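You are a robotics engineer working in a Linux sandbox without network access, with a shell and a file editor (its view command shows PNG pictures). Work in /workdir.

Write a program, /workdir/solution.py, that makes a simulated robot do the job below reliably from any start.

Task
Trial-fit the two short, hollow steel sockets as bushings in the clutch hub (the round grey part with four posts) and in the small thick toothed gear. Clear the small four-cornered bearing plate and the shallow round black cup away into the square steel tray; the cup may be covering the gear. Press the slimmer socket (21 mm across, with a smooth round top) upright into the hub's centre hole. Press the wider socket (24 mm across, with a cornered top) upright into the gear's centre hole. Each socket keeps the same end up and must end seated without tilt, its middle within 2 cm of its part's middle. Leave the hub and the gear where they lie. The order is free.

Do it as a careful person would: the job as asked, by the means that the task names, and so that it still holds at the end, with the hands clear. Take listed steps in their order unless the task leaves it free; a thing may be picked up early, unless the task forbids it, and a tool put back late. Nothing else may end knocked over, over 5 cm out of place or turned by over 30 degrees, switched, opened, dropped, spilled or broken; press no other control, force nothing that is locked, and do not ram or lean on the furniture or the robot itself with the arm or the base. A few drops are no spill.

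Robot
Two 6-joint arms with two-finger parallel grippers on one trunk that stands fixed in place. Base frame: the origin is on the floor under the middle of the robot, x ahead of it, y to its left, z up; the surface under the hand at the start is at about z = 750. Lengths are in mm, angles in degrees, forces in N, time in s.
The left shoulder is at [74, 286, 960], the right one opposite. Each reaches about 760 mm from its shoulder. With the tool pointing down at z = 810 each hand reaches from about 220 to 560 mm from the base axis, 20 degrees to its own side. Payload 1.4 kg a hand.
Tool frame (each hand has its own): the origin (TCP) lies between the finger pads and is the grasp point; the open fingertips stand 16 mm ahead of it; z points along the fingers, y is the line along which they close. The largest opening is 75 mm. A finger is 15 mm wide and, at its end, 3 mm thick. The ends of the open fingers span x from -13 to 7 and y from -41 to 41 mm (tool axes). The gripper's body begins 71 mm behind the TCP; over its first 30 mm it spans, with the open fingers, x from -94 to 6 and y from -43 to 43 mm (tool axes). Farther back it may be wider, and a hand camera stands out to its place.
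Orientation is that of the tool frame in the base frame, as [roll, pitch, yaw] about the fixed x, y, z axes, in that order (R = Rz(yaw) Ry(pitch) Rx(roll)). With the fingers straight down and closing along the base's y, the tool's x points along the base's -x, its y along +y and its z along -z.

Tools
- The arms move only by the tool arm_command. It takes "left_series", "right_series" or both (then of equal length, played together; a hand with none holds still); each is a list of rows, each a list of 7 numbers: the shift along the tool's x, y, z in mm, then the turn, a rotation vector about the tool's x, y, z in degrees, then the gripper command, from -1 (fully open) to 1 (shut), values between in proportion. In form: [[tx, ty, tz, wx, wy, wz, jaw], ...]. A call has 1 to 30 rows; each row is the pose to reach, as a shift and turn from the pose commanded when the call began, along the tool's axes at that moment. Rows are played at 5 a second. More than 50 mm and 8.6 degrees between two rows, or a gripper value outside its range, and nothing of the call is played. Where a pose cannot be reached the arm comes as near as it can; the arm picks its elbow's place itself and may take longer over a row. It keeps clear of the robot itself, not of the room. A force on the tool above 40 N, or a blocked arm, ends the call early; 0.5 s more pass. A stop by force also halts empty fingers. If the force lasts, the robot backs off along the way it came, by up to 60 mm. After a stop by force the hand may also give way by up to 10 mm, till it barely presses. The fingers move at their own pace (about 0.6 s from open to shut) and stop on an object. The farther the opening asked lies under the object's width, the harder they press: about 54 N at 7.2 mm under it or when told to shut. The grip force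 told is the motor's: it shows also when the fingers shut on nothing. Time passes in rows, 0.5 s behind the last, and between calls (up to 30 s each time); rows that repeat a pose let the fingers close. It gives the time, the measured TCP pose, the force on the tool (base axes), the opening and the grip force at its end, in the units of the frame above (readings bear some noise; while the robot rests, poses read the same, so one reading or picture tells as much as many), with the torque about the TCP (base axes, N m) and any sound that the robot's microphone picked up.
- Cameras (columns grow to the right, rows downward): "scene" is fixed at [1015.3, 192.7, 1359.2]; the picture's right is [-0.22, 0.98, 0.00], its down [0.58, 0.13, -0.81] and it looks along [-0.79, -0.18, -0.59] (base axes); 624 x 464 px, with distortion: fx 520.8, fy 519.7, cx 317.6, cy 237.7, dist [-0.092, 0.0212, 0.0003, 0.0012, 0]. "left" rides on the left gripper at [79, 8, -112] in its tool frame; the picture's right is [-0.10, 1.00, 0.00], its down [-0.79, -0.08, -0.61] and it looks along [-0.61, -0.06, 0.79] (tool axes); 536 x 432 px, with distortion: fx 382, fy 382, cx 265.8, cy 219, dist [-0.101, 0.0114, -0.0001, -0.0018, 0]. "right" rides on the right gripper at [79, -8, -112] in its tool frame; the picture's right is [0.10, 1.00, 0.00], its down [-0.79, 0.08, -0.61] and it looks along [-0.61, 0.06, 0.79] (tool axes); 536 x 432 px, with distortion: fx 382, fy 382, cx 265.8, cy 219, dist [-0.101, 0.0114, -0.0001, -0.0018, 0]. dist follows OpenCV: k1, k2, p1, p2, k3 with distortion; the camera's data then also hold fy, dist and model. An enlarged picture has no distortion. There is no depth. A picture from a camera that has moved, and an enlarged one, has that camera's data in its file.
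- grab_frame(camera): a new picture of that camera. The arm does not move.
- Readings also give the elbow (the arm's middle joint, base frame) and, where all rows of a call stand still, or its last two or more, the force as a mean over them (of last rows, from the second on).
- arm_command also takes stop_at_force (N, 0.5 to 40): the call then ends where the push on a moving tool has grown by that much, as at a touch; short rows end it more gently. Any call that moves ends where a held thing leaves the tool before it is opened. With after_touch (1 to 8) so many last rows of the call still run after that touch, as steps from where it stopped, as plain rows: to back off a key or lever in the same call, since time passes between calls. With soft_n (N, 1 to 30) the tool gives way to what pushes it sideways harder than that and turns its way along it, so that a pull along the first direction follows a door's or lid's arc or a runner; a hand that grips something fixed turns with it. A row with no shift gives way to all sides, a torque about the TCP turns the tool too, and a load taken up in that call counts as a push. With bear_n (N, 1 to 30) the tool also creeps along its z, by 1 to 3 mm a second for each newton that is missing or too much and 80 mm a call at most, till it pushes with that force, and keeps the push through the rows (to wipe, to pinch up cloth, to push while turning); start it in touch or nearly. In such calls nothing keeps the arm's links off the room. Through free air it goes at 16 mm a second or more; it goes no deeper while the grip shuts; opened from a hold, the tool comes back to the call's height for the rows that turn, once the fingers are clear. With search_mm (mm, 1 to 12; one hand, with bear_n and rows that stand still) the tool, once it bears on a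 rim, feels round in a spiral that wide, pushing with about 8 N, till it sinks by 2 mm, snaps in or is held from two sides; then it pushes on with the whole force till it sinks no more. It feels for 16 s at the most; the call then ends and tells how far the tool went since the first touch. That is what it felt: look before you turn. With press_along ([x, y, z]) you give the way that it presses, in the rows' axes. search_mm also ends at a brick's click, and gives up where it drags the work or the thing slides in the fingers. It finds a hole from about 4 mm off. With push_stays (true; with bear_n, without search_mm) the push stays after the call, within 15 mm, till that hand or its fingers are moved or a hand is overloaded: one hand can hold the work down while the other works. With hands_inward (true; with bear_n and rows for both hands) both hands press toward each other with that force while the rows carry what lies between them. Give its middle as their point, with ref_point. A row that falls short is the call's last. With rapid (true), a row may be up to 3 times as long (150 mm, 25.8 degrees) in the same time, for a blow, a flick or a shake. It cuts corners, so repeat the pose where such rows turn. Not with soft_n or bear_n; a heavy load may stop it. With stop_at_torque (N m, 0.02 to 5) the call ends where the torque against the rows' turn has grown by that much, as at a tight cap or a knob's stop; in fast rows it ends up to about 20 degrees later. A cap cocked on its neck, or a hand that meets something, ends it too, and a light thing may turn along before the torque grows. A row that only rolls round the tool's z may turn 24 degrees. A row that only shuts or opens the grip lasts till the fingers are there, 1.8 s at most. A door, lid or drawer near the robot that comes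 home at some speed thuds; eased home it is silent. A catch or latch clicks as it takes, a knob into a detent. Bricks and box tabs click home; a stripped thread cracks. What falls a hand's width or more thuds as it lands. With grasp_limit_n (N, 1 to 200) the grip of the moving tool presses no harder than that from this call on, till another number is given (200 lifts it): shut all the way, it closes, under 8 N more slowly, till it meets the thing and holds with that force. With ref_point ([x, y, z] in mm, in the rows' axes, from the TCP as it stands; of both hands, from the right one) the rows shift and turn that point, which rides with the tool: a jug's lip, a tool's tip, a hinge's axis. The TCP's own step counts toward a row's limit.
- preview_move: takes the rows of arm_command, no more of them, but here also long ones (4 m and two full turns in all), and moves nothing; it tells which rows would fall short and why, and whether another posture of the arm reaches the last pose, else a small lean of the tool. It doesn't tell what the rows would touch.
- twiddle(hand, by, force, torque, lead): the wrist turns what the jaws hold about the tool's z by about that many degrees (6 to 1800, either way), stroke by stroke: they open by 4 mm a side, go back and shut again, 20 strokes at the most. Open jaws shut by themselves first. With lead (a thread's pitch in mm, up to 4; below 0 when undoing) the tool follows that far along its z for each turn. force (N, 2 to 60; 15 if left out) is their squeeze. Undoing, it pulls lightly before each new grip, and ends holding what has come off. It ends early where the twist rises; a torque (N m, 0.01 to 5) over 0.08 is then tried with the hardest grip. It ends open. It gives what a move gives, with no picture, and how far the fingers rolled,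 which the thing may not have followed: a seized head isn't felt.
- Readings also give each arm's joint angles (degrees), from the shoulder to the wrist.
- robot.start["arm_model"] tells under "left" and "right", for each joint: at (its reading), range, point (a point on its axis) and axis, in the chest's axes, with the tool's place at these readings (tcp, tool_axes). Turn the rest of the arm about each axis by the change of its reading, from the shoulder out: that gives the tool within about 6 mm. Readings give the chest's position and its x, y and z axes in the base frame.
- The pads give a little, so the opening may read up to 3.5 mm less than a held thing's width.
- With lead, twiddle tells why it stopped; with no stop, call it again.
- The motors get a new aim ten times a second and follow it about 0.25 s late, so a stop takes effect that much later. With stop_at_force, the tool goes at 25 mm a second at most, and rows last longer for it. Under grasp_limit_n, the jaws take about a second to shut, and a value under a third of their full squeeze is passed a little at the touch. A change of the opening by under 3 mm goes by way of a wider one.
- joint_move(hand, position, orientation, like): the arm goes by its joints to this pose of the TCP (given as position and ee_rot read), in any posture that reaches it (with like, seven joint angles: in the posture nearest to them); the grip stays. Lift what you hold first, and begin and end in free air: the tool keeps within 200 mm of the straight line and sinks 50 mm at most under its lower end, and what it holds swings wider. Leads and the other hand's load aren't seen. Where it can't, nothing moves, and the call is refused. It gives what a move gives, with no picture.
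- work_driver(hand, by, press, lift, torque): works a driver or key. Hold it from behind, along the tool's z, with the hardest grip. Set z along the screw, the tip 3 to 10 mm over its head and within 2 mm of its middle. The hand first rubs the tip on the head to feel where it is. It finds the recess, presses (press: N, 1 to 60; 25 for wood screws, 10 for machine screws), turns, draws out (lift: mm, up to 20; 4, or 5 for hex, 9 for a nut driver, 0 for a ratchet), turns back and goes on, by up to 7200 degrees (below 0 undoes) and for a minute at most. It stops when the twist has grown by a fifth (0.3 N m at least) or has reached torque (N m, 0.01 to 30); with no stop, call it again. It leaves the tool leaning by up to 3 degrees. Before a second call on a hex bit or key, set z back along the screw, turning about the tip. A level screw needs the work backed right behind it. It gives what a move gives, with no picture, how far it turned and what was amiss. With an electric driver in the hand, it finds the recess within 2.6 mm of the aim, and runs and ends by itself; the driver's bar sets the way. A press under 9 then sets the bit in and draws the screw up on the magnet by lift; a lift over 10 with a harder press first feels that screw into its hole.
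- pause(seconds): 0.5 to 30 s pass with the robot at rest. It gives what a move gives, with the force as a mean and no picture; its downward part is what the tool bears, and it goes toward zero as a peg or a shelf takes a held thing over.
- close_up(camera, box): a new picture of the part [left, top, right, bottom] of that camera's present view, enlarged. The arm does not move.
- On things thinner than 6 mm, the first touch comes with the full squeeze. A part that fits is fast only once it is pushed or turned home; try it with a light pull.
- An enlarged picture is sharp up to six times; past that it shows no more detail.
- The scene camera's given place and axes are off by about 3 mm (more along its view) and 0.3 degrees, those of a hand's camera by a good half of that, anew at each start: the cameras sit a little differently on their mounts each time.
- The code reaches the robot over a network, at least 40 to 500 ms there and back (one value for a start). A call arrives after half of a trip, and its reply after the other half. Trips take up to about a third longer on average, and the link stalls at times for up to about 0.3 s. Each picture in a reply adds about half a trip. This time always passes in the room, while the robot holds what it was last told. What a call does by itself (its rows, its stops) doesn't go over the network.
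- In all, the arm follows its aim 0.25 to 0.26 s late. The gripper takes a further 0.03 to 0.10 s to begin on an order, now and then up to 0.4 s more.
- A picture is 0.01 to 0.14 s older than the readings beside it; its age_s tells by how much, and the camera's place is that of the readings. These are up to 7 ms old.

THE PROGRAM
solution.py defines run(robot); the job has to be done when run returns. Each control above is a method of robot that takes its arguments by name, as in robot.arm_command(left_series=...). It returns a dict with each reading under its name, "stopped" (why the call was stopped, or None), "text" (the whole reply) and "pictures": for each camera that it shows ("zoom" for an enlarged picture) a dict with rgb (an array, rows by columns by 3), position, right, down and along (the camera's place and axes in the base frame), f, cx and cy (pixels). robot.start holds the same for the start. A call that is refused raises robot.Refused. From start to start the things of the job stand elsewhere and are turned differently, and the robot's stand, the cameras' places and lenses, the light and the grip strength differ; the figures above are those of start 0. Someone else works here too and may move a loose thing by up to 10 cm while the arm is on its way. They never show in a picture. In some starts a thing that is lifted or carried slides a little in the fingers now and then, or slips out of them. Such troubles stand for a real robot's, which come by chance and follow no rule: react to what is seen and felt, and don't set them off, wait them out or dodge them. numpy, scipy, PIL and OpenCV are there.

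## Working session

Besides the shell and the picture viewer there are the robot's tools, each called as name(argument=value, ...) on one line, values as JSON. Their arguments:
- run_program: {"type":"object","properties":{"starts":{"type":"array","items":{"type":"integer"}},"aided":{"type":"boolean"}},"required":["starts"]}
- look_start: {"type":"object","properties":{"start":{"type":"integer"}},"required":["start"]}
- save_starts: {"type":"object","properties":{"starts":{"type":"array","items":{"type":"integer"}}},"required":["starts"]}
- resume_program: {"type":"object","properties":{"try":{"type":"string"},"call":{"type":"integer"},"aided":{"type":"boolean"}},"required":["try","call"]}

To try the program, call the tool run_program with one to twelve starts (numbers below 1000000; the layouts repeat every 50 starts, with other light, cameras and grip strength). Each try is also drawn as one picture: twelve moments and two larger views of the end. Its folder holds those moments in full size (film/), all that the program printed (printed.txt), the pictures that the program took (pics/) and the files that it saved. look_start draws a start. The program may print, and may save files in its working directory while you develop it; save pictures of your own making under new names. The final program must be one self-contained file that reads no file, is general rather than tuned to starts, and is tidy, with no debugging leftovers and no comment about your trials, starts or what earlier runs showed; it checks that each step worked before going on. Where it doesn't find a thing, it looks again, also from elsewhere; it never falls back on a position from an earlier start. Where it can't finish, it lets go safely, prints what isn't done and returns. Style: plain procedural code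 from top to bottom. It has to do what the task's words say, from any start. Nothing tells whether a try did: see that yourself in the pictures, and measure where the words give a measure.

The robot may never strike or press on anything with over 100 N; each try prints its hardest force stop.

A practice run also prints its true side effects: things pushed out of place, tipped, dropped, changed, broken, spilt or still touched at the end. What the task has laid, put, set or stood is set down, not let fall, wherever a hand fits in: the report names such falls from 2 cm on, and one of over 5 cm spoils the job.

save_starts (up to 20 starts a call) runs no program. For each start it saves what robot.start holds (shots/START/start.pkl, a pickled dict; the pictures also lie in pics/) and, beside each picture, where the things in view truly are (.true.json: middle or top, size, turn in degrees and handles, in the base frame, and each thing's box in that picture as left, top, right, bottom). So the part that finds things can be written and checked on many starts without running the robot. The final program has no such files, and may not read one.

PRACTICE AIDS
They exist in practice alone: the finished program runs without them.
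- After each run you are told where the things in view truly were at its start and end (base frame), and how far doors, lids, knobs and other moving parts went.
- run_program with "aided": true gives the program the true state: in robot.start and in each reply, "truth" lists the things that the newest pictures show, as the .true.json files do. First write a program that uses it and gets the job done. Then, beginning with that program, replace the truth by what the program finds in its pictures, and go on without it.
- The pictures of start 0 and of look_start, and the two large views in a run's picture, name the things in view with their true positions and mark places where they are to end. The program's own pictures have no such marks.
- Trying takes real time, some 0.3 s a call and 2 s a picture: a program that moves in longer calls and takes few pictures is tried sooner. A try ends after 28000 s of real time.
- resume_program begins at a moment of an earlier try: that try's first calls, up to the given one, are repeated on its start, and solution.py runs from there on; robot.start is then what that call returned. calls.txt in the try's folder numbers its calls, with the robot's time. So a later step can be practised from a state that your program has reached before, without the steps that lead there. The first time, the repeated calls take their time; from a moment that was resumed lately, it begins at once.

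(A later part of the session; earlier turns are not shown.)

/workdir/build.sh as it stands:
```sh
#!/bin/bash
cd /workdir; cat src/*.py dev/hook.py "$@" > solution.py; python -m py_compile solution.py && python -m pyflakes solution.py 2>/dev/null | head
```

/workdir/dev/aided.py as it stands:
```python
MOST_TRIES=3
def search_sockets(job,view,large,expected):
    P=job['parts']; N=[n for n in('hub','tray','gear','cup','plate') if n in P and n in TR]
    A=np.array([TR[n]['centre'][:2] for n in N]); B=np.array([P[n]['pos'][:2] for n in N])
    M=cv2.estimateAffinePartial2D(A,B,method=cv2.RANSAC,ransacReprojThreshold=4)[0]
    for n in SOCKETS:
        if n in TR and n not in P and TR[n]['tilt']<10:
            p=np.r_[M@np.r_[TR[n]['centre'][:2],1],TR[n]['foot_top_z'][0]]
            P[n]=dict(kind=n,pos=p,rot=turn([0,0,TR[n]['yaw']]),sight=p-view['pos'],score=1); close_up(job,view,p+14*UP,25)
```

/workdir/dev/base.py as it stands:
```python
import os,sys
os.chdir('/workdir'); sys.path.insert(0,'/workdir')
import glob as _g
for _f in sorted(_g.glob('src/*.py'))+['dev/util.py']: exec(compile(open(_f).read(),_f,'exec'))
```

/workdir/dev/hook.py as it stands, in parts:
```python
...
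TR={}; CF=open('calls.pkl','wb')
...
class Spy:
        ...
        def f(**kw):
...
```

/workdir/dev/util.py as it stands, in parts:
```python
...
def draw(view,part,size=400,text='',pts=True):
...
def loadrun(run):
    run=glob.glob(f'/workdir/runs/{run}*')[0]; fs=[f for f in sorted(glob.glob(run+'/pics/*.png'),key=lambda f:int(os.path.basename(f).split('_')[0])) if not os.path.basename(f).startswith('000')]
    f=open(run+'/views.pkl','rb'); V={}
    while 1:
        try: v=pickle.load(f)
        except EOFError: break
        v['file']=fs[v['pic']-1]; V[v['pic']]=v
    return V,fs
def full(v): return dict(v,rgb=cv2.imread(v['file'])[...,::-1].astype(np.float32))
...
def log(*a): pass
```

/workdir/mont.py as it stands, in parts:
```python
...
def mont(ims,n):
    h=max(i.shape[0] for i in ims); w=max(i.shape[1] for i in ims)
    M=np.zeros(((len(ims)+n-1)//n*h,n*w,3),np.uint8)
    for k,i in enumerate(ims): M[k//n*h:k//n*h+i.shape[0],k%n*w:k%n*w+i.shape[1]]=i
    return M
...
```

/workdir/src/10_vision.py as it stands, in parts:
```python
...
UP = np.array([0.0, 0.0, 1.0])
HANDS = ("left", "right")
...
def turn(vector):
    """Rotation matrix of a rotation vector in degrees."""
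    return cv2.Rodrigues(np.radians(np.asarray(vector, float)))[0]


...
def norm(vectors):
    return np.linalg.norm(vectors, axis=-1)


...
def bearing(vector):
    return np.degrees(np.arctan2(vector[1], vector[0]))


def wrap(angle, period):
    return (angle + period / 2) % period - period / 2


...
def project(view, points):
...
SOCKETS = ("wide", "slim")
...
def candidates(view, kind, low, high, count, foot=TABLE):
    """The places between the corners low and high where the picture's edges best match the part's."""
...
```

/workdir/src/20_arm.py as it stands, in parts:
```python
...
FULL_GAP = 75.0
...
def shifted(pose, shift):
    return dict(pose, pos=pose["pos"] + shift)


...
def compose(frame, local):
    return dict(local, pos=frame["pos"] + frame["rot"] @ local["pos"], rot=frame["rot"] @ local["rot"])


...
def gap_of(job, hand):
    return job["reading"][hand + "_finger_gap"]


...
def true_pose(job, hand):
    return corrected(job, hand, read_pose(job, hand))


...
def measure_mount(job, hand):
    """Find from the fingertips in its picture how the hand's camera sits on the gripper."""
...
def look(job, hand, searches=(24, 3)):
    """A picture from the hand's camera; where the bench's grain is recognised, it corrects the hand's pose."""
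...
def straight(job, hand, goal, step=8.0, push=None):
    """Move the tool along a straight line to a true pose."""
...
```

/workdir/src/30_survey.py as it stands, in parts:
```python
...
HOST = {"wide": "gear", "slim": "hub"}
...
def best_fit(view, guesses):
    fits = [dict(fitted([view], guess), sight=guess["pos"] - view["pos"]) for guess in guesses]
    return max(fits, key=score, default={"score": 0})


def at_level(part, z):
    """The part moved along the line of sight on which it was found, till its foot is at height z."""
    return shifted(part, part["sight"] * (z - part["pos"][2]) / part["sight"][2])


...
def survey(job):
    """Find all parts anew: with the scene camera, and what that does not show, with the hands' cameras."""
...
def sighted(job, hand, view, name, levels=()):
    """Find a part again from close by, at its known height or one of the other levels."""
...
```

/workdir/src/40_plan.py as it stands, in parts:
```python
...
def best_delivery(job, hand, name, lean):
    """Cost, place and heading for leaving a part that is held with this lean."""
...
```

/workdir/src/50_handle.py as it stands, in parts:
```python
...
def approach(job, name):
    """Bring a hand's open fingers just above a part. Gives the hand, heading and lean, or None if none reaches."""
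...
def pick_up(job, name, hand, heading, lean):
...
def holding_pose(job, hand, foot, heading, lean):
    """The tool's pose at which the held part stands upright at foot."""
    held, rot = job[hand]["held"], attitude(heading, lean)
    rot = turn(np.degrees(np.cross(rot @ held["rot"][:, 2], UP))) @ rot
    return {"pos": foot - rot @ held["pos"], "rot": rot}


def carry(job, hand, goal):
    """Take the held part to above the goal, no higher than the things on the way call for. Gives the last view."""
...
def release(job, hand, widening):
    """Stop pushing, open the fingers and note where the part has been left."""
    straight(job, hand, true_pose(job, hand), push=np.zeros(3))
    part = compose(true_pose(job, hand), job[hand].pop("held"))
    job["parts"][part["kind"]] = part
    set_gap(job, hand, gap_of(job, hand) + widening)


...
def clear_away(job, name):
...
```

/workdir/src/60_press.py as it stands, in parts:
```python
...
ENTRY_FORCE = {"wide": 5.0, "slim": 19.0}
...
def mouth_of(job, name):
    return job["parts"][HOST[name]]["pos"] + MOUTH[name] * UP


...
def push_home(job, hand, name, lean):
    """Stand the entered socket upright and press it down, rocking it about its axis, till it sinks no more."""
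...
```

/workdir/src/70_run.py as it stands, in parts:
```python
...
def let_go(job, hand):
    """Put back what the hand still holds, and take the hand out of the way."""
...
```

```bash
cd /workdir; ls -la --time-style=full-iso runs/021_start2 runs/021_start8 | head -40; grep -v '^    ' runs/021_start2/log.txt | cut -c1-170 | head -90
```

```text
runs/021_start2:
total 3788
drwxr-xr-x  4 agent agent    4096 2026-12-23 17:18:40.579017882 +0000 .
drwxr-xr-x 25 agent agent    4096 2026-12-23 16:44:31.506931455 +0000 ..
-rw-r--r--  1 agent agent  522618 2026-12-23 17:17:22.226170700 +0000 calls.pkl
-rw-r--r--  1 agent agent   19414 1970-01-01 00:00:00.000000000 +0000 calls.txt
drwxr-xr-x  2 agent agent    4096 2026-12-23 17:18:40.487017878 +0000 film
-rw-r--r--  1 agent agent 1371286 1970-01-01 00:00:00.000000000 +0000 film.png
-rw-r--r--  1 agent agent   97715 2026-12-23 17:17:22.226170700 +0000 log.txt
drwxr-xr-x  2 agent agent   36864 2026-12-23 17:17:06.936721974 +0000 pics
-rw-r--r--  1 agent agent     241 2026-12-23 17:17:22.227014577 +0000 printed.txt
-rw-r--r--  1 agent agent   54164 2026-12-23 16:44:31.513211867 +0000 solution.py
-rw-r--r--  1 agent agent 1740525 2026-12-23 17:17:06.943013932 +0000 views.pkl

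runs/021_start8:
total 2988
drwxr-xr-x  4 agent agent    4096 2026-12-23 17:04:44.898982634 +0000 .
drwxr-xr-x 25 agent agent    4096 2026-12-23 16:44:31.506931455 +0000 ..
-rw-r--r--  1 agent agent  302485 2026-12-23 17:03:20.559170543 +0000 calls.pkl
-rw-r--r--  1 agent agent   12726 1970-01-01 00:00:00.000000000 +0000 calls.txt
drwxr-xr-x  2 agent agent    4096 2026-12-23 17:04:44.842982632 +0000 film
-rw-r--r--  1 agent agent 1442443 1970-01-01 00:00:00.000000000 +0000 film.png
-rw-r--r--  1 agent agent   48092 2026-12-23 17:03:41.454979958 +0000 log.txt
drwxr-xr-x  2 agent agent   28672 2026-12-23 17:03:41.447140873 +0000 pics
-rw-r--r--  1 agent agent     486 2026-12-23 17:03:41.910979978 +0000 printed.txt
-rw-r--r--  1 agent agent   54164 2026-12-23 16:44:30.118353829 +0000 solution.py
-rw-r--r--  1 agent agent 1122931 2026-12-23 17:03:41.454979958 +0000 views.pkl
  search tray [356.2 324.6 750. ] 0.98
  search hub [342.7  60.6 750. ] 0.96
  search gear [356.1 -60.2 750. ] 0.59
  search cup [360.6 -60.2 764.9] 0.93
  search plate [533.5 163.2 750. ] 0.97
  search stool [566.3 402.4 750. ] 0.94
STEP cup
  plan cup (np.float64(0.317778055298133), ('left', np.float64(-50.2), 9))
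  plan cup (np.float64(0.31777813247142095), ('left', np.float64(-50.2), 9))
  sighted cup [360.8 -60.3 764.9] [ 0.1 -0.1  0. ] 0.82 yaw 0.0
  sighted cup [360.8 -60.5 764.9] [ 0.  -0.2  0. ] 0.83 yaw 0.0
  check_tray [(array([1.5, 0. , 0. ]), 0.58), (array([0., 0., 0.]), 0.65)]
  search tray [356.5 324.7 750. ] 0.99
  search hub [342.7  60.6 750. ] 0.96
  search gear [360.6 -60.2 750. ] 0.92
  search cup [320.1 326.3 753.6] 0.93
  search plate [533.5 163.2 750. ] 0.97
  search stool [566.3 402.4 750. ] 0.94
STEP plate
  plan plate (np.float64(0.409327002402698), ('left', np.float64(-16.1), 24))
  plan plate (np.float64(0.409327002402698), ('left', np.float64(-16.1), 24))
  sighted plate [533.6 163.4 750. ] [0.1 0.1 0. ] 0.76 yaw 27.1
  sighted plate [533.6 163.2 750. ] [ 0.  -0.1  0. ] 0.73 yaw 25.4
  check_tray [(array([-3.,  0.,  0.]), 0.26), (array([0., 0., 0.]), 0.82)]
  search tray [356.5 324.7 750. ] 0.99
  search hub [342.7  60.6 750. ] 0.96
  search gear [360.6 -60.2 750. ] 0.92
  search cup [320.2 326.2 754. ] 0.93
  search plate [389.3 289.7 753.7] 0.93
  search stool [566.3 402.4 750. ] 0.94
STEP wide
  plan wide (np.float64(0.048844664706368196), ('left', np.float64(-52.0), 18))
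  plan wide (np.float64(0.048844664706368196), ('left', np.float64(-52.0), 18))
  sighted wide [ 283.8 -181.5  750. ] [ 0.2 -0.6  0. ] 0.72 yaw 68.1
  sighted wide [ 283.7 -181.3  750. ] [-0.1  0.2  0. ] 0.74 yaw 7.9
  sighted gear [360.6 -60.2 750. ] [0.1 0.  0. ] 0.77 yaw 0.0
  sighted gear [360.6 -60.5 750. ] [ 0.  -0.3  0. ] 0.81 yaw 0.0
  BEAR hd -74 tilt 13 F 1.3 2 [-1.6  0.3 -1.9] tilt 13.1 Fz 0.9 true [-1.  2. 20.] yaw 0 tilt 13
  BEAR hd -77 tilt 13 F 1.3 2 [-3. -0. -2.] tilt 12.5 Fz 2.2 true [-1.  2. 20.] yaw -3 tilt 12
  BEAR hd -74 tilt 13 F 1.3 2 [-3.9  0.4 -2.5] tilt 12.3 Fz 1.5 true [-1.  2. 20.] yaw -2 tilt 12
  sighted gear [354.6 -51.8 750. ] [-6.   8.7  0. ] 0.87 yaw 0.0
  BEAR hd -26 tilt 13 F 1.3 2 [-1.4  0.4 -2.9] tilt 12.7 Fz 1.7 true [-3.  1. 19.] yaw -1 tilt 12
  BEAR hd -23 tilt 13 F 1.3 2 [-4.9  1.  -2.8] tilt 12.2 Fz -1.2 true [-2.  0. 20.] yaw 1 tilt 12
  BEAR hd -26 tilt 13 F 1.3 2 [-5.2  0.7 -2.8] tilt 12.2 Fz 0.5 true [-2.  0. 20.] yaw -2 tilt 12
  sighted gear [348.8 -50.3 750. ] [-5.8  1.5  0. ] 0.82 yaw 0.0
  BEAR hd -74 tilt 13 F 1.3 2 [-0.3  1.2 -0.3] tilt 13.4 Fz 2.6 true [-1.  4. 22.] yaw -5 tilt 13
  BEAR hd -77 tilt 13 F 1.3 2 [-0.9  0.9 -0.4] tilt 12.6 Fz 3.5 true [-1.  3. 22.] yaw -7 tilt 12
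  BEAR hd -74 tilt 13 F 1.3 2 [-0.8  1.  -0.4] tilt 13.0 Fz 2.2 true [-1.  3. 22.] yaw -4 tilt 13
  BEAR hd -77 tilt 8 F 1.0 5 [-1.4  0.7 -0.7] tilt 7.7 Fz 5.3 true [ 0.  2. 22.] yaw -6 tilt 7
  BEAR hd -74 tilt 8 F 1.0 5 [-1.2  0.8 -0.8] tilt 7.9 Fz 3.9 true [ 0.  2. 22.] yaw -4 tilt 8
  BEAR hd -71 tilt 8 F 1.0 5 [-1.1  0.8 -0.7] tilt 8.1 Fz 4.5 true [ 0.  2. 22.] yaw 0 tilt 8
  BEAR hd -68 tilt 8 F 1.0 5 [-1.1  0.9 -0.7] tilt 7.9 Fz 3.1 true [ 0.  2. 22.] yaw 2 tilt 8
  BEAR hd -65 tilt 8 F 1.0 5 [-1.2  1.1 -0.7] tilt 7.7 Fz 3.3 true [ 0.  2. 22.] yaw 6 tilt 8
  BEAR hd -62 tilt 8 F 1.0 5 [-1.   1.1 -0.8] tilt 8.0 Fz 5.1 true [ 0.  2. 22.] yaw 9 tilt 8
  BEAR hd -59 tilt 8 F 1.0 5 [-1.1  1.  -0.7] tilt 7.9 Fz 3.8 true [ 0.  2. 22.] yaw 12 tilt 8
  BEAR hd -56 tilt 8 F 1.0 5 [-1.6  1.3 -0.8] tilt 7.8 Fz 2.8 true [-1.  2. 22.] yaw 14 tilt 8
  BEAR hd -53 tilt 8 F 1.0 5 [-2.6  1.5 -2.2] tilt 7.5 Fz 4.6 true [-1.  2. 20.] yaw 18 tilt 7
  BEAR hd -50 tilt 8 F 1.0 5 [-3.   1.4 -2.2] tilt 7.5 Fz 2.1 true [-1.  2. 20.] yaw 20 tilt 7
  BEAR hd -47 tilt 8 F 1.0 5 [-3.3  1.5 -2.2] tilt 7.4 Fz 3.0 true [-2.  1. 20.] yaw -22 tilt 7
  sighted gear [346.3 -47.6 750. ] [-2.5  2.6  0. ] 0.85 yaw 0.0
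  BEAR hd -26 tilt 13 F 1.3 2 [ 0.1  1.3 -0.5] tilt 12.9 Fz 4.0 true [-3.  1. 22.] yaw -2 tilt 13
  BEAR hd -23 tilt 13 F 1.3 2 [-0.2  1.3 -0.5] tilt 12.8 Fz 3.9 true [-4.  1. 22.] yaw 1 tilt 13
  BEAR hd -26 tilt 13 F 1.3 2 [-0.2  0.9 -0.5] tilt 13.2 Fz 1.8 true [-4.  1. 22.] yaw -2 tilt 13
  BEAR hd -23 tilt 8 F 1.0 5 [-0.3  1.1 -0.8] tilt 8.4 Fz 6.7 true [-2.  1. 22.] yaw 2 tilt 8
  BEAR hd -26 tilt 8 F 1.0 5 [-0.3  0.8 -0.9] tilt 8.0 Fz 6.2 true [-2.  1. 22.] yaw -1 tilt 8
  BEAR hd -29 tilt 8 F 1.0 5 [-0.5  0.8 -0.8] tilt 8.5 Fz 3.4 true [-2.  1. 22.] yaw -4 tilt 8
  BEAR hd -32 tilt 8 F 1.0 5 [-0.8  0.8 -0.7] tilt 8.1 Fz 5.9 true [-2.  1. 22.] yaw -7 tilt 8
  BEAR hd -35 tilt 8 F 1.0 5 [-0.9  0.6 -0.8] tilt 8.2 Fz 5.9 true [-2.  1. 22.] yaw -10 tilt 8
  BEAR hd -38 tilt 8 F 1.0 5 [-0.9  0.  -0.8] tilt 7.9 Fz 3.6 true [-2.  1. 22.] yaw -13 tilt 8
  BEAR hd -41 tilt 8 F 1.0 5 [-1.9  0.3 -1.6] tilt 7.6 Fz 5.0 true [-2.  1. 21.] yaw -15 tilt 8
  BEAR hd -44 tilt 8 F 1.0 5 [-3.6  1.1 -2.3] tilt 7.4 Fz 4.1 true [-2.  1. 20.] yaw -18 tilt 7
TROUBLE the wide socket did not go in
  search tray [356.5 324.7 750. ] 0.99
  search hub [342.7  60.6 750. ] 0.96
  search gear [343.5 -45.2 750. ] 0.94
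  search cup [320.2 326.2 754. ] 0.93
  search plate [389.3 289.7 754. ] 0.93
  search stool [566.3 402.4 750. ] 0.94
STEP wide
  plan wide (np.float64(0.049540549819769096), ('left', np.float64(-52.0), 18))
  plan wide (np.float64(0.049540549819769096), ('left', np.float64(-52.0), 18))
  sighted wide [ 281.1 -179.5  750. ] [ 0.7 -0.7  0. ] 0.7 yaw 68.0
  sighted wide [ 281.  -179.6  750. ] [-0.1 -0.1  0. ] 0.73 yaw 7.9
  sighted gear [343.6 -45.2 750. ] [0.1 0.  0. ] 0.77 yaw 0.0
  sighted gear [343.5 -45.4 750. ] [-0.1 -0.2  0. ] 0.8 yaw 0.0
  BEAR hd -75 tilt 13 F 1.3 2 [-1.9 -0.6 -1.9] tilt 12.4 Fz 1.8 true [-1.  2. 22.] yaw -4 tilt 12
  BEAR hd -78 tilt 13 F 1.3 2 [-5.3 -0.8 -1.9] tilt 11.6 Fz -0.6 true [-1.  3. 22.] yaw -7 tilt 11
  BEAR hd -75 tilt 13 F 1.3 2 [-5.3 -0.3 -1.8] tilt 11.9 Fz 1.7 true [-1.  3. 22.] yaw -4 tilt 12
  sighted gear [340.  -40.9 750. ] [-3.5  4.6  0. ] 0.86 yaw 0.0
  BEAR hd -27 tilt 13 F 1.3 2 [-1.6  2.  -1.7] tilt 12.9 Fz 2.5 true [-3.  2. 22.] yaw 0 tilt 13
```

```bash
cd /workdir && grep -v '^    ' runs/021_start2/log.txt | tail -n +91 | grep -v 'search\|plan' | sed 's/  BEAR //; s/tilt //g; s/true //' | cut -c1-120 | head -150
```

```text
hd -24 13 F 1.3 2 [-3.6  3.  -1.7] 12.3 Fz 3.6 [-3.  2. 22.] yaw 3 12
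hd -27 13 F 1.3 2 [-3.8  2.6 -1.7] 12.7 Fz 0.0 [-3.  2. 22.] yaw 0 13
  sighted gear [337.2 -39.8 750. ] [-2.8  1.1  0. ] 0.86 yaw 0.0
hd -75 13 F 1.3 2 [-3.4  1.2 -0.6] 12.4 Fz 1.8 [-2.  6. 23.] yaw -3 12
hd -78 13 F 1.3 2 [-5.6 -0.1 -0.6] 11.9 Fz 3.1 [-4.  7. 23.] yaw -6 12
hd -75 13 F 1.3 2 [-5.6  0.6 -0.6] 12.2 Fz 5.3 [-3.  7. 23.] yaw -3 12
  sighted gear [337.2 -39.6 750. ] [-0.   0.2  0. ] 0.8 yaw 0.0
hd -27 13 F 1.3 2 [-0.9  1.2 -1.7] 12.8 Fz 0.6 [-4.  2. 22.] yaw 0 13
hd -24 13 F 1.3 2 [-3.1  2.1 -1.7] 12.5 Fz 2.1 [-4.  3. 22.] yaw 2 12
hd -27 13 F 1.3 2 [-3.3  1.7 -1.7] 12.5 Fz 1.3 [-4.  2. 22.] yaw -1 12
TROUBLE the wide socket did not go in
STEP wide
  sighted wide [ 278.  -176.9  750. ] [ 0.7 -0.5  0. ] 0.7 yaw 8.2
  sighted wide [ 277.9 -176.9  750. ] [-0.  0.  0.] 0.73 yaw 8.6
  sighted gear [334.4 -38.9 750. ] [ 0.2 -0.1  0. ] 0.77 yaw 0.0
  sighted gear [334.4 -38.9 750. ] [-0.1  0.   0. ] 0.79 yaw 0.0
hd -75 13 F 1.3 2 [-0.9  0.2 -0. ] 13.2 Fz -0.4 [-1.  4. 22.] yaw -4 13
hd -78 13 F 1.3 2 [-1.8 -0.3 -0.2] 12.8 Fz 2.7 [-1.  3. 22.] yaw -6 13
hd -75 13 F 1.3 2 [-1.8 -0.  -0.1] 12.7 Fz 4.1 [-1.  3. 22.] yaw -4 13
hd -78 8 F 1.0 5 [-2.1 -0.1 -0.4] 7.9 Fz 4.5 [ 0.  3. 22.] yaw -6 8
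hd -75 8 F 1.0 5 [-1.7  0.1 -0.4] 7.8 Fz 6.0 [ 0.  2. 22.] yaw -3 8
hd -72 8 F 1.0 5 [-1.6  0.3 -0.5] 7.7 Fz 1.7 [ 0.  2. 22.] yaw 0 8
hd -69 8 F 1.0 5 [-1.8  0.4 -0.5] 7.9 Fz 3.1 [ 0.  2. 22.] yaw 3 8
hd -66 8 F 1.0 5 [-1.8  0.6 -0.5] 7.8 Fz 3.3 [ 0.  2. 22.] yaw 6 8
hd -63 8 F 1.0 5 [-1.7  0.8 -0.5] 7.6 Fz 4.1 [ 0.  2. 22.] yaw 9 8
hd -60 8 F 1.0 5 [-1.6  1.  -0.5] 7.8 Fz 4.6 [ 0.  2. 22.] yaw 12 8
hd -57 8 F 1.0 5 [-1.6  1.2 -0.5] 7.6 Fz 4.9 [ 0.  2. 22.] yaw 15 8
hd -54 8 F 1.0 5 [-1.8  1.5 -0.5] 7.6 Fz 4.3 [-1.  2. 22.] yaw 18 8
hd -51 8 F 1.0 5 [-1.4  1.6 -0.5] 7.8 Fz 6.6 [-1.  2. 22.] yaw 21 8
hd -48 8 F 1.0 5 [-1.3  1.6 -0.6] 7.6 Fz 4.7 [-1.  2. 22.] yaw -21 8
hd -45 8 F 1.0 5 [-0.9  1.6 -0.5] 7.9 Fz 5.0 [ 0.  2. 22.] yaw -18 8
hd -42 8 F 1.0 5 [-0.7  1.7 -0.6] 7.8 Fz 4.6 [ 0.  2. 22.] yaw -15 8
hd -39 8 F 1.0 5 [-0.7  1.7 -0.5] 7.9 Fz 4.3 [-1.  2. 22.] yaw -13 8
hd -36 8 F 1.0 5 [-0.8  1.8 -0.6] 7.7 Fz 4.3 [-1.  1. 22.] yaw -9 8
hd -33 8 F 1.0 5 [-0.6  1.7 -0.6] 7.7 Fz 4.1 [-1.  1. 22.] yaw -6 8
hd -30 8 F 1.0 5 [-1.5  1.5 -0.6] 7.5 Fz 4.8 [-2.  1. 22.] yaw -4 7
hd -27 8 F 1.0 5 [-1.6  1.7 -0.6] 7.6 Fz 4.4 [-2.  1. 22.] yaw 0 8
hd -24 8 F 1.0 5 [-1.4  1.8 -0.6] 7.6 Fz 5.3 [-2.  1. 22.] yaw 2 8
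  sighted gear [332.6 -37.  750. ] [-1.7  1.9  0. ] 0.8 yaw 0.0
hd -27 13 F 1.3 2 [-2.   1.7  0. ] 13.0 Fz 0.9 [-4.  2. 22.] yaw -1 13
hd -24 13 F 1.3 2 [-2.7  2.3  0.2] 12.6 Fz 2.5 [-4.  3. 22.] yaw 3 13
hd -27 13 F 1.3 2 [-2.4  1.4 -0.2] 12.9 Fz 5.0 [-4.  2. 22.] yaw -1 13
hd -24 8 F 1.0 5 [-2.9  1.7 -0.6] 7.7 Fz 5.2 [-2.  2. 22.] yaw 3 8
hd -27 8 F 1.0 5 [-2.9  1.1 -0.7] 7.5 Fz 5.8 [-2.  2. 22.] yaw 0 7
hd -30 8 F 1.0 5 [-3.1  0.8 -0.6] 7.4 Fz 3.5 [-2.  2. 22.] yaw -3 7
hd -33 8 F 1.0 5 [-3.3  0.5 -0.6] 7.5 Fz 2.6 [-2.  2. 22.] yaw -6 7
hd -36 8 F 1.0 5 [-3.2 -0.2 -0.6] 7.5 Fz 2.9 [-2.  1. 22.] yaw -9 7
hd -39 8 F 1.0 5 [-3.1 -0.8 -0.6] 7.7 Fz 3.1 [-3.  1. 22.] yaw -12 8
hd -42 8 F 1.0 5 [-3.5 -0.9 -1.2] 7.3 Fz 3.5 [-2.  1. 21.] yaw -15 7
  sighted gear [329.1 -35.8 750. ] [-3.5  1.2  0. ] 0.79 yaw 0.0
hd -75 13 F 1.3 2 [-0.3  1.7  0.1] 13.3 Fz 1.4 [ 0.  4. 22.] yaw -3 13
hd -78 13 F 1.3 2 [-0.8  1.3 -0. ] 12.4 Fz 4.7 [ 0.  4. 22.] yaw -5 12
hd -75 13 F 1.3 2 [-0.7  1.6  0. ] 12.6 Fz 2.7 [ 0.  4. 22.] yaw -2 13
hd -78 8 F 1.0 5 [-2.1  1.4 -0.5] 7.1 Fz 5.6 [ 1.  3. 22.] yaw -5 7
hd -75 8 F 1.0 5 [-1.9  1.6 -0.5] 7.2 Fz 4.8 [ 1.  3. 22.] yaw -2 7
hd -72 8 F 1.0 5 [-1.7  1.9 -0.5] 7.6 Fz 3.8 [ 1.  3. 22.] yaw 1 8
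hd -69 8 F 1.0 5 [-1.6  2.  -0.5] 7.6 Fz 2.4 [ 1.  3. 22.] yaw 4 8
hd -66 8 F 1.0 5 [-1.5  2.2 -0.5] 7.6 Fz 3.7 [ 1.  3. 22.] yaw 7 8
hd -63 8 F 1.0 5 [-1.4  2.4 -0.5] 7.6 Fz 4.4 [ 1.  3. 22.] yaw 10 8
hd -60 8 F 1.0 5 [-1.5  2.6 -0.4] 7.6 Fz 3.7 [ 1.  3. 22.] yaw 13 8
hd -57 8 F 1.0 5 [-1.4  2.7 -0.4] 7.8 Fz 4.4 [ 0.  3. 22.] yaw 16 8
hd -54 8 F 1.0 5 [-1.3  2.6 -0.4] 7.7 Fz 3.7 [ 0.  3. 22.] yaw 19 8
hd -51 8 F 1.0 5 [-1.   2.6 -0.5] 7.4 Fz 4.9 [ 0.  3. 22.] yaw 22 7
hd -48 8 F 1.0 5 [-0.7  2.6 -0.6] 7.6 Fz 2.8 [ 0.  3. 22.] yaw -20 8
hd -45 8 F 1.0 5 [-0.5  2.7 -0.5] 7.7 Fz 3.6 [ 0.  3. 22.] yaw -17 8
hd -42 8 F 1.0 5 [-1.2  2.7 -0.5] 7.5 Fz 3.6 [-1.  3. 22.] yaw -14 7
hd -39 8 F 1.0 5 [-0.9  2.8 -0.6] 7.8 Fz 5.9 [-1.  3. 22.] yaw -11 8
hd -36 8 F 1.0 5 [-0.6  2.7 -0.7] 7.2 Fz 5.0 [ 0.  2. 22.] yaw -8 7
hd -33 8 F 1.0 5 [-0.3  2.7 -0.6] 7.7 Fz 4.2 [ 0.  2. 22.] yaw -5 8
hd -30 8 F 1.0 5 [-0.1  2.8 -0.7] 7.3 Fz 4.5 [ 0.  2. 22.] yaw -2 7
hd -27 8 F 1.0 5 [-0.   2.8 -0.6] 7.8 Fz 3.6 [-1.  2. 22.] yaw 1 8
hd -24 8 F 1.0 5 [-0.4  2.7 -0.7] 7.3 Fz 4.8 [-1.  2. 22.] yaw 4 7
  sighted gear [328.5 -33.5 750. ] [-0.6  2.3  0. ] 0.81 yaw 0.0
hd -27 13 F 1.3 2 [-1.5  0.8 -0.1] 12.6 Fz 0.9 [-3.  2. 22.] yaw 1 13
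hd -24 13 F 1.3 2 [-1.5  1.2  0. ] 12.9 Fz 3.9 [-3.  2. 22.] yaw 4 13
hd -27 13 F 1.3 2 [-1.8  0.8 -0. ] 12.9 Fz -0.1 [-4.  2. 22.] yaw 1 13
hd -24 8 F 1.0 5 [-4.1  1.4 -0.5] 7.8 Fz 4.8 [-3.  2. 22.] yaw 3 8
TROUBLE the wide socket did not go in
STEP slim
  sighted slim [267.1 193.3 750. ] [ 0.1 -0.3  0. ] 0.75 yaw 86.4
  sighted slim [267.2 193.3 750. ] [ 0.1 -0.   0. ] 0.8 yaw 86.8
  sighted hub [343.   60.4 750. ] [ 0.2 -0.2  0. ] 0.75 yaw 0.0
  sighted hub [342.7  60.2 750. ] [-0.3 -0.2  0. ] 0.69 yaw 0.0
hd -64 13 F 1.3 2 [-0.4 -0.4 -0.6] 13.2 Fz 0.2 [-2.  1. 15.] yaw 11 13
hd -67 13 F 1.3 2 [-1.1 -0.4 -0.5] 13.0 Fz -0.1 [-1.  2. 15.] yaw 8 13
hd -64 13 F 1.3 2 [-1.2 -0.5 -0.6] 13.0 Fz 1.4 [-1.  2. 15.] yaw 11 13
hd -67 8 F 3.8 19 [-1.2 -0.2 -1.3] 7.0 Fz 16.4 [-1.  0. 15.] yaw 9 8
hd -64 8 F 3.8 19 [-1.5 -0.3 -0.8] 8.8 Fz 14.7 [-1.  0. 15.] yaw 11 9
hd -61 8 F 3.8 19 [-1.6 -0.3 -0.8] 7.6 Fz 18.2 [-1.  0. 15.] yaw 14 8
hd -58 8 F 3.8 19 [-1.5 -0.2 -0.7] 8.2 Fz 16.2 [-1.  0. 15.] yaw 16 8
hd -55 8 F 3.8 19 [-1.5 -0.2 -0.8] 7.6 Fz 17.6 [-1.  0. 15.] yaw 20 8
hd -52 8 F 3.8 19 [-1.5 -0.1 -0.8] 8.0 Fz 17.3 [-1.  0. 15.] yaw -22 8
hd -49 8 F 3.8 19 [-1.5 -0.  -0.8] 7.7 Fz 18.5 [-1.  0. 15.] yaw -19 8
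hd -46 8 F 3.8 19 [-1.6  0.2 -0.8] 7.6 Fz 17.8 [-1.  0. 15.] yaw -16 8
hd -43 8 F 3.8 19 [-1.7  0.3 -0.8] 7.6 Fz 15.0 [-1.  0. 15.] yaw -13 8
hd -40 8 F 3.8 19 [-1.8  0.5 -0.8] 7.7 Fz 15.3 [-1.  0. 15.] yaw -11 8
hd -37 8 F 3.8 19 [-1.8  0.7 -0.8] 7.7 Fz 15.8 [-1.  0. 15.] yaw -7 8
hd -34 8 F 3.8 19 [-2.   1.  -0.9] 7.5 Fz 17.6 [-1.  0. 15.] yaw -4 8
hd -31 8 F 3.8 19 [-2.1  1.3 -1.6] 7.7 Fz 15.0 [-2.  0. 15.] yaw -1 8
hd -28 8 F 3.8 19 [-2.2  1.5 -2. ] 7.6 Fz 14.1 [-2.  0. 14.] yaw 0 8
hd -25 8 F 3.8 19 [-3.9  1.6 -2.7] 7.3 Fz 13.7 [-1.  0. 14.] yaw 0 8
  sighted hub [349.7  58.6 750. ] [ 7.  -1.6  0. ] 0.48 yaw 0.0
TROUBLE the hub is not where it was
```

```bash
cd /workdir && grep -v '^    ' runs/021_start8/log.txt | grep -v 'search' | sed 's/  BEAR //; s/tilt //g; s/true //; s/np.float64//g' | cut -c1-140 | head -70
```

```text
STEP cup
  plan cup ((0.8520667849976633), ('left', (-42.6), 33))
  plan cup ((0.8091192492918653), ('left', (-42.6), 33))
  sighted cup [ 504.2 -105.8  764.9] [ 0.7  2.7 14.9] 0.89 yaw 0.0
  sighted cup [ 504.9 -106.6  764.9] [ 0.7 -0.8  0. ] 0.91 yaw 0.0
  check_tray [(array([-1.5,  0. ,  0. ]), 0.32), (array([ 0. , -1.5,  0. ]), 0.52)]
STEP plate
  plan plate (inf, None)
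  drag 1.6302004650852753 left 39 -90 [-12.2  68.9   0. ]
  sighted plate [692.9  22.7 750. ] [-0.2  0.1  0. ] 0.83 yaw 43.5
STEP plate
  plan plate (inf, None)
  drag 0.757832766965061 left 36 -90 [-10.3 -28.2   0. ]
  sighted plate [695.8  78.9 750. ] [-0.1  0.   0. ] 0.84 yaw 52.7
STEP plate
  plan plate (inf, None)
  drag 0.8815918159200251 right 51 90 [-53.6 -45.    0. ]
  sighted plate [681.9  38.4 750. ] [0.1 0.1 0. ] 0.78 yaw 50.7
STEP wide
  plan wide (inf, None)
TROUBLE no hand reaches both the wide socket and the gear
STEP wide
  plan wide (inf, None)
TROUBLE no hand reaches both the wide socket and the gear
STEP wide
  plan wide (inf, None)
TROUBLE no hand reaches both the wide socket and the gear
STEP slim
  plan slim ((0.7043198132865044), ('left', (-1.0), 36))
  plan slim ((0.40469047116770845), ('left', (-1.0), 30))
  sighted slim [495.4  81.5 750. ] [0.2 0.  0. ] 0.78 yaw 119.8
  sighted slim [495.3  81.5 750. ] [-0.1  0.1  0. ] 0.86 yaw 118.9
  sighted hub [614.1 105.9 750. ] [0.2 0.3 0. ] 0.68 yaw 0.0
  sighted hub [614.  105.6 750. ] [-0.1 -0.3  0. ] 0.55 yaw 0.0
hd -43 13 F 1.3 2 [-2.8  0.2  1.4] 12.5 Fz 1.6 [-5.  3. 17.] yaw -19 12
hd -46 13 F 1.3 2 [-6.3 -1.5  0.8] 11.4 Fz 3.7 [-8.  4. 17.] yaw -22 11
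hd -43 13 F 1.3 2 [-5.9 -0.7  0.7] 11.6 Fz 5.9 [-8.  4. 17.] yaw -19 11
  sighted hub [614.  105.8 750. ] [-0.   0.2  0. ] 0.56 yaw 0.0
hd 5 13 F 1.3 2 [0.1 1.7 0.4] 12.9 Fz 0.3 [-3.  1. 16.] yaw -15 13
hd 8 13 F 1.3 2 [-1.2  2.4  0.5] 12.8 Fz 2.4 [-3.  1. 16.] yaw -13 12
hd 5 13 F 1.3 2 [-1.1  1.9  0.3] 13.1 Fz 3.6 [-2.  0. 16.] yaw -16 13
TROUBLE the left arm was stopped: stopped in row 13 (left hand): the arm was blocked; the commanded pose is now the measured one
STEP slim
  plan slim ((0.407270625648123), ('left', (-0.0), 30))
  plan slim ((0.407270625648123), ('left', (-0.0), 30))
  sighted slim [492.1  85.2 750. ] [ 0.1 -0.2  0. ] 0.8 yaw 120.3
  sighted slim [492.   85.2 750. ] [-0.1 -0.   0. ] 0.86 yaw -0.7
  sighted hub [609.8 105.3 750. ] [0.3 0.1 0. ] 0.68 yaw 0.0
  sighted hub [609.5 105.2 750. ] [-0.3 -0.1  0. ] 0.55 yaw 0.0
hd -44 13 F 1.3 2 [-1.5  1.9  1.3] 12.8 Fz 1.5 [-3.  4. 18.] yaw -19 13
hd -47 13 F 1.3 2 [-5.8 -0.5  1.1] 11.6 Fz 2.7 [-7.  4. 17.] yaw -22 12
hd -44 13 F 1.3 2 [-5.5  0.3  0.9] 11.9 Fz 6.8 [-7.  4. 17.] yaw -19 12
  sighted hub [607.   98.8 750. ] [-2.5 -6.4  0. ] 0.33 yaw 0.0
TROUBLE the hub is not where it was
STEP slim
  plan slim ((0.407583235247413), ('left', (-0.0), 30))
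  plan slim ((0.407583235247413), ('left', (-0.0), 30))
  sighted slim [489.3  86.3 750. ] [ 0.3 -0.1  0. ] 0.79 yaw 1.0
  sighted slim [489.3  86.4 750. ] [-0.  0.  0.] 0.85 yaw 0.0
  sighted hub [609.9 105.5 750. ] [0.4 0.3 0. ] 0.68 yaw 0.0
  sighted hub [609.5 105.4 750. ] [-0.4 -0.1  0. ] 0.55 yaw 0.0
hd -44 13 F 1.3 2 [-2.7  0.8  1.4] 12.8 Fz 2.0 [-5.  4. 18.] yaw -19 12
hd -47 13 F 1.3 2 [-7.1 -1.3  0.6] 11.2 Fz 4.6 [-9.  4. 17.] yaw -22 11
hd -44 13 F 1.3 2 [-6.7 -0.4  0.6] 11.7 Fz 5.7 [-9.  4. 17.] yaw -19 11
  sighted hub [609.9 100.6 750. ] [ 0.4 -4.8  0. ] 0.37 yaw 0.0
TROUBLE the hub is not where it was
```

```bash
cd /workdir; which gcc cc clang; pip list 2>/dev/null | head -30; awk '/STEP wide/{c++} c==1' runs/021_start2/log.txt | grep -v 'look pic' | sed -n '/BEAR hd -59/,/sighted/p' | head -24 | cut -c1-150; grep -n 'zoom pic.*scene' runs/021_start*/log.txt | awk '{print $1,$4}' | cut -d: -f1,3 | tr '\n' ' ' | sed 's#runs/021_##g; s#/log.txt##g'
```

```text
  BEAR hd -59 tilt 8 F 1.0 5 [-1.1  1.  -0.7] tilt 7.9 Fz 3.8 true [ 0.  2. 22.] yaw 12 tilt 8
    #234 t292 l 3 [340.4, -46.5, 802.5] F [0.5, 0.5, 2.8] gap 19.7 56.0   
      TRUE wide [346.0, -47.0, 779.0] 64.0 8 [763.0, 795.0]
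      TRUE gear [347.0, -49.0, 757.0] -85.0 0 [750.0, 765.0]
  BEAR hd -56 tilt 8 F 1.0 5 [-1.6  1.3 -0.8] tilt 7.8 Fz 2.8 true [-1.  2. 22.] yaw 14 tilt 8
    #236 t294 l 3 [339.4, -46.2, 801.0] F [-1.1, 2.3, 4.6] gap 19.7 55.8   
      TRUE wide [345.0, -46.0, 777.0] 67.0 7 [762.0, 793.0]
      TRUE gear [346.0, -48.0, 757.0] -86.0 0 [750.0, 765.0]
  BEAR hd -53 tilt 8 F 1.0 5 [-2.6  1.5 -2.2] tilt 7.5 Fz 4.6 true [-1.  2. 20.] yaw 18 tilt 7
    #238 t296 l 4 [338.8, -46.3, 801.3] F [0.5, 2.1, 2.1] gap 19.7 56.0   
      TRUE wide [345.0, -46.0, 777.0] 70.0 7 [762.0, 793.0]
      TRUE gear [346.0, -48.0, 757.0] -85.0 0 [750.0, 765.0]
  BEAR hd -50 tilt 8 F 1.0 5 [-3.   1.4 -2.2] tilt 7.5 Fz 2.1 true [-1.  2. 20.] yaw 20 tilt 7
    #240 t299 l 4 [338.4, -46.3, 801.3] F [1.4, 0.2, 3.0] gap 19.7 55.6   
      TRUE wide [344.0, -46.0, 777.0] 73.0 7 [762.0, 793.0]
      TRUE gear [346.0, -47.0, 757.0] -85.0 0 [750.0, 765.0]
  BEAR hd -47 tilt 8 F 1.0 5 [-3.3  1.5 -2.2] tilt 7.4 Fz 3.0 true [-2.  1. 20.] yaw -22 tilt 7
    #242 t301 l 4 [339.8, -46.6, 802.6] F [-2.3, 3.0, -1.2] gap 19.7 55.9   
      TRUE wide [345.0, -46.0, 778.0] 73.0 7 [762.0, 794.0]
    #243 t303 l 7 [339.1, -46.6, 810.0] F [0.9, 1.0, -2.5] gap 19.7 55.8   
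      TRUE wide [344.0, -46.0, 785.0] 73.0 7 [769.0, 801.0]
    #244 t306 l 8 [338.0, -53.4, 811.7] F [-3.5, 6.3, 0.6] gap 19.7 55.4   
      TRUE wide [347.0, -52.0, 788.0] 96.0 13 [771.0, 805.0]
    #246 t307 l 2 [340.2, -52.3, 810.9] F [-2.0, 3.8, 0.2] gap 19.7 56.0   
start2: 22 start2: 23 start2: 39 start2: 59 start2: 60 start2: 79 start2: 98 start2: 99 start2: 185 start2: 186 start2: 254 start2: 255 start2: 368 start2: 369 start2: 435 start2: 436 start8: 22 start8: 23 start8: 38 start8: 57 start8: 58 start8: 90 start8: 91 start8: 127 start8: 128 start8: 158 start8: 159 start8: 177 start8: 178 start8: 196 start8: 197 start8: 215 start8: 216 start8: 271 start8: 272 start8: 322 start8: 323 start8: 376 start8: 377 which: no gcc in (/usr/local/sbin:/usr/local/bin:/usr/sbin:/usr/bin:/sbin:/bin)
which: no cc in (/usr/local/sbin:/usr/local/bin:/usr/sbin:/usr/bin:/sbin:/bin)
which: no clang in (/usr/local/sbin:/usr/local/bin:/usr/sbin:/usr/bin:/sbin:/bin)
```

```bash
cd /workdir && cat > dev/a1.py <<'EOF'
exec(open('/workdir/dev/base.py').read())
ims=[]
for run in('021_start2','021_start8'):
    V,fs=loadrun(run); Z=[v for v in V.values() if 'search_sockets' in v['tag']]
    for v in Z[:2]+Z[-2:]:
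        v=full(v); n=min([n for n in SOCKETS if n in v['parts']],key=lambda n:norm(project(v,v['parts'][n]['pos'])-[312,232]))
        p=v['parts'][n]; f=best_fit(v,[p]+candidates(v,n,p['pos']-8,p['pos']+8,3))
        v['rgb']=v['rgb']*1.5
        ims.append(draw(v,f,300,'%s %.2f yaw %.0f/%d'%(n,f['score'],bearing(f['rot'][:,0])%60,v['truth'][n]['yaw']%60),False))
cv2.imwrite('v/a.png',mont(ims,4))
EOF
python dev/a1.py
```

```text
(no output)
```

View /workdir/v/a.png

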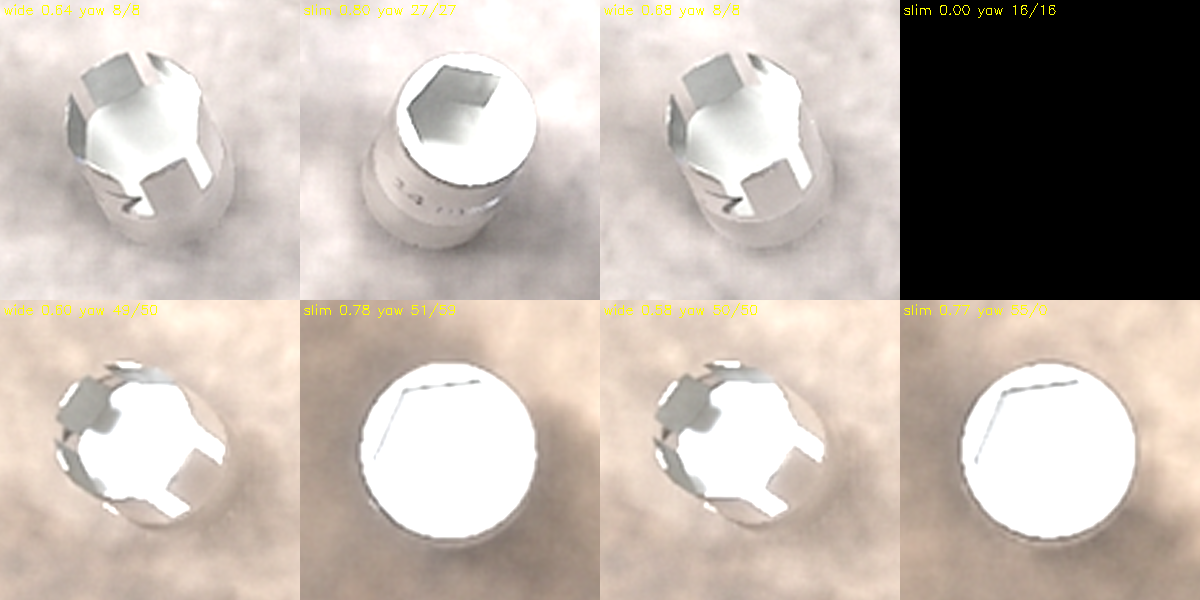

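```bash
cd /workdir && cat > dev/expb.py <<'EOF'
def setup(robot):
    job = {"robot": robot, "reading": robot.start, "parts": {}}
    for hand in HANDS:
        job[hand] = {"shift": np.zeros(3), "twist": np.eye(3), "lead": np.zeros(6), "strain": np.zeros(6), "gap": FULL_GAP}
        measure_mount(job, hand); let_go(job, hand)
    survey(job); return job
def fetch(job,name):
    plan=approach(job,name); hand,_,lean=plan; pick_up(job,name,*plan)
    _, spot, heading = best_delivery(job, hand, name, lean)
    sighted(job, hand, carry(job, hand, holding_pose(job, hand, spot, heading, lean)), HOST[name])
    return hand,heading,lean
def tp(job,hand,heading,lean,dl,tilt,p):
    frame = turn([0, 0, heading + dl]); foot = mouth_of(job, job[hand]["held"]["kind"]) + frame @ p
    rot = turn(frame @ [0, -tilt, 0]) @ holding_pose(job, hand, foot, heading, lean)["rot"]
    return {"pos": foot - rot @ job[hand]["held"]["pos"], "rot": rot}
def where(job,hand,a):
    s=compose(true_pose(job, hand), job[hand]["held"]); return (s['pos']-mouth_of(job,s['kind']))@turn([0,0,a])
def uncover(job):
    job['parts']['gear']=dict(job['parts']['cup'],kind='gear'); job['parts']['gear']['pos']=np.r_[at_level(job['parts']['cup'],764.9)['pos'][:2],750]
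    clear_away(job,'cup')
    for h in HANDS: let_go(job,h)
def head(job,hand): return bearing(true_pose(job, hand)["rot"][:, 1]) - 90
EOF
cat > dev/exp6.py <<'EOF'
def _run(robot):
    job=setup(robot); uncover(job)
    for name,trials in(('wide',[(y,e) for e in(0,30,-30) for y in(22,16,12,8,4,0,-4,-8,-12,-16)]),('slim',[(y,0) for y in(22,-12,8,-6,5,-4,3,-2,1,0,0,0)])):
        hand,h0,lean=fetch(job,name); host=HOST[name]
        c=wrap(TR[name]['yaw']-head(job,hand),90); log('X ==',name,hand,'lean',lean,'corner',round(c,1),'gap',gap_of(job,hand))
        for y,e in trials:
            hd=h0+wrap(TR[host]['yaw']+y-c-h0,45); dl=wrap(c+45+e,90); F=turn([0,0,hd+dl]); P=lambda t,p:tp(job,hand,hd,lean,dl,t,p); W=lambda:where(job,hand,hd+dl)
            straight(job,hand,P(13,[3.5,0,5])); v=look(job,hand,(8,)); old=job['parts'][host]['pos']; sighted(job,hand,v,host); out=[]
            moved=norm(job['parts'][host]['pos']-old)
            straight(job,hand,P(13,[3.5,0,-0.5]),2,push=np.zeros(3)); out.append(W())
            straight(job,hand,P(13,[3.5,0,-1]),2,push=-1*UP); out.append(W())
            straight(job,hand,P(13,[-3,0,-1]),1,push=F@[-0.5-(name=='slim'),0,-1]); out.append(W()); ry=wrap(TR[name]['yaw']-TR[host]['yaw'],45)
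            f=ENTRY_FORCE[name]
            straight(job,hand,P(13,out[-1]),1,push=F@[-0.2*f,0,-f]); out.append(W())
            straight(job,hand,P(3,out[-1]),1,push=F@[-0.2*f,0,-f]); out.append(W())
            log('X y%3d/%3d e%3d mv%.1f'%(y,ry,e,moved),*out,TR[name]['centre'][2])
            straight(job,hand,true_pose(job,hand),push=np.zeros(3)); straight(job,hand,shifted(true_pose(job,hand),(6-out[-1][2])*UP),2)
            for k in range(6):
                if TR[host]['foot_top_z'][0]>751 or TR[host]['tilt']>1:
                    log('X stuck'); w=W(); straight(job,hand,P(10*(-1)**k,[w[0],w[1],8]),2)
            if TR[host]['foot_top_z'][0]>751 or TR[host]['tilt']>1:
                straight(job,hand,P(0,out[-1]),2); log('X home',push_home(job,hand,name,lean)); release(job,hand,7); break
        let_go(job,hand)
EOF
./build.sh dev/aided.py dev/expb.py dev/exp6.py; grep -v '^    ' runs/021_start8/log.txt | grep search | head -24
```

```text
  search tray [469.7 274.5 750. ] 0.98
  search hub [583.9  42.3 750. ] 0.93
  search gear [ 503.7 -106.1  750. ] 0.89
  search cup [ 503.5 -108.4  750. ] 0.92
  search plate [693.1  22.6 750. ] 0.98
  search stool [709.7 354.9 750. ] 0.83
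  search tray [469.7 274.2 750. ] 0.99
  search hub [583.9  42.3 750. ] 0.93
  search gear [495.  294.8 750. ] 0.71
  search cup [495.  297.3 753.9] 0.94
  search plate [693.1  22.6 750. ] 0.98
  search stool [709.7 354.9 750. ] 0.82
  search tray [469.8 274.1 750. ] 0.99
  search hub [614.1 105.5 750. ] 0.9
  search gear [495.1 294.8 750. ] 0.71
  search cup [495.  297.3 754. ] 0.94
  search plate [695.9  78.9 750. ] 0.97
  search stool [709.7 354.9 750. ] 0.83
  search tray [469.7 274.5 750. ] 0.99
  search hub [613.8 105.6 750. ] 0.9
  search gear [494.6 294.9 750. ] 0.71
  search cup [495.  297.3 754. ] 0.94
  search plate [681.8  38.3 750. ] 0.98
  search stool [709.8 354.9 750. ] 0.83
```

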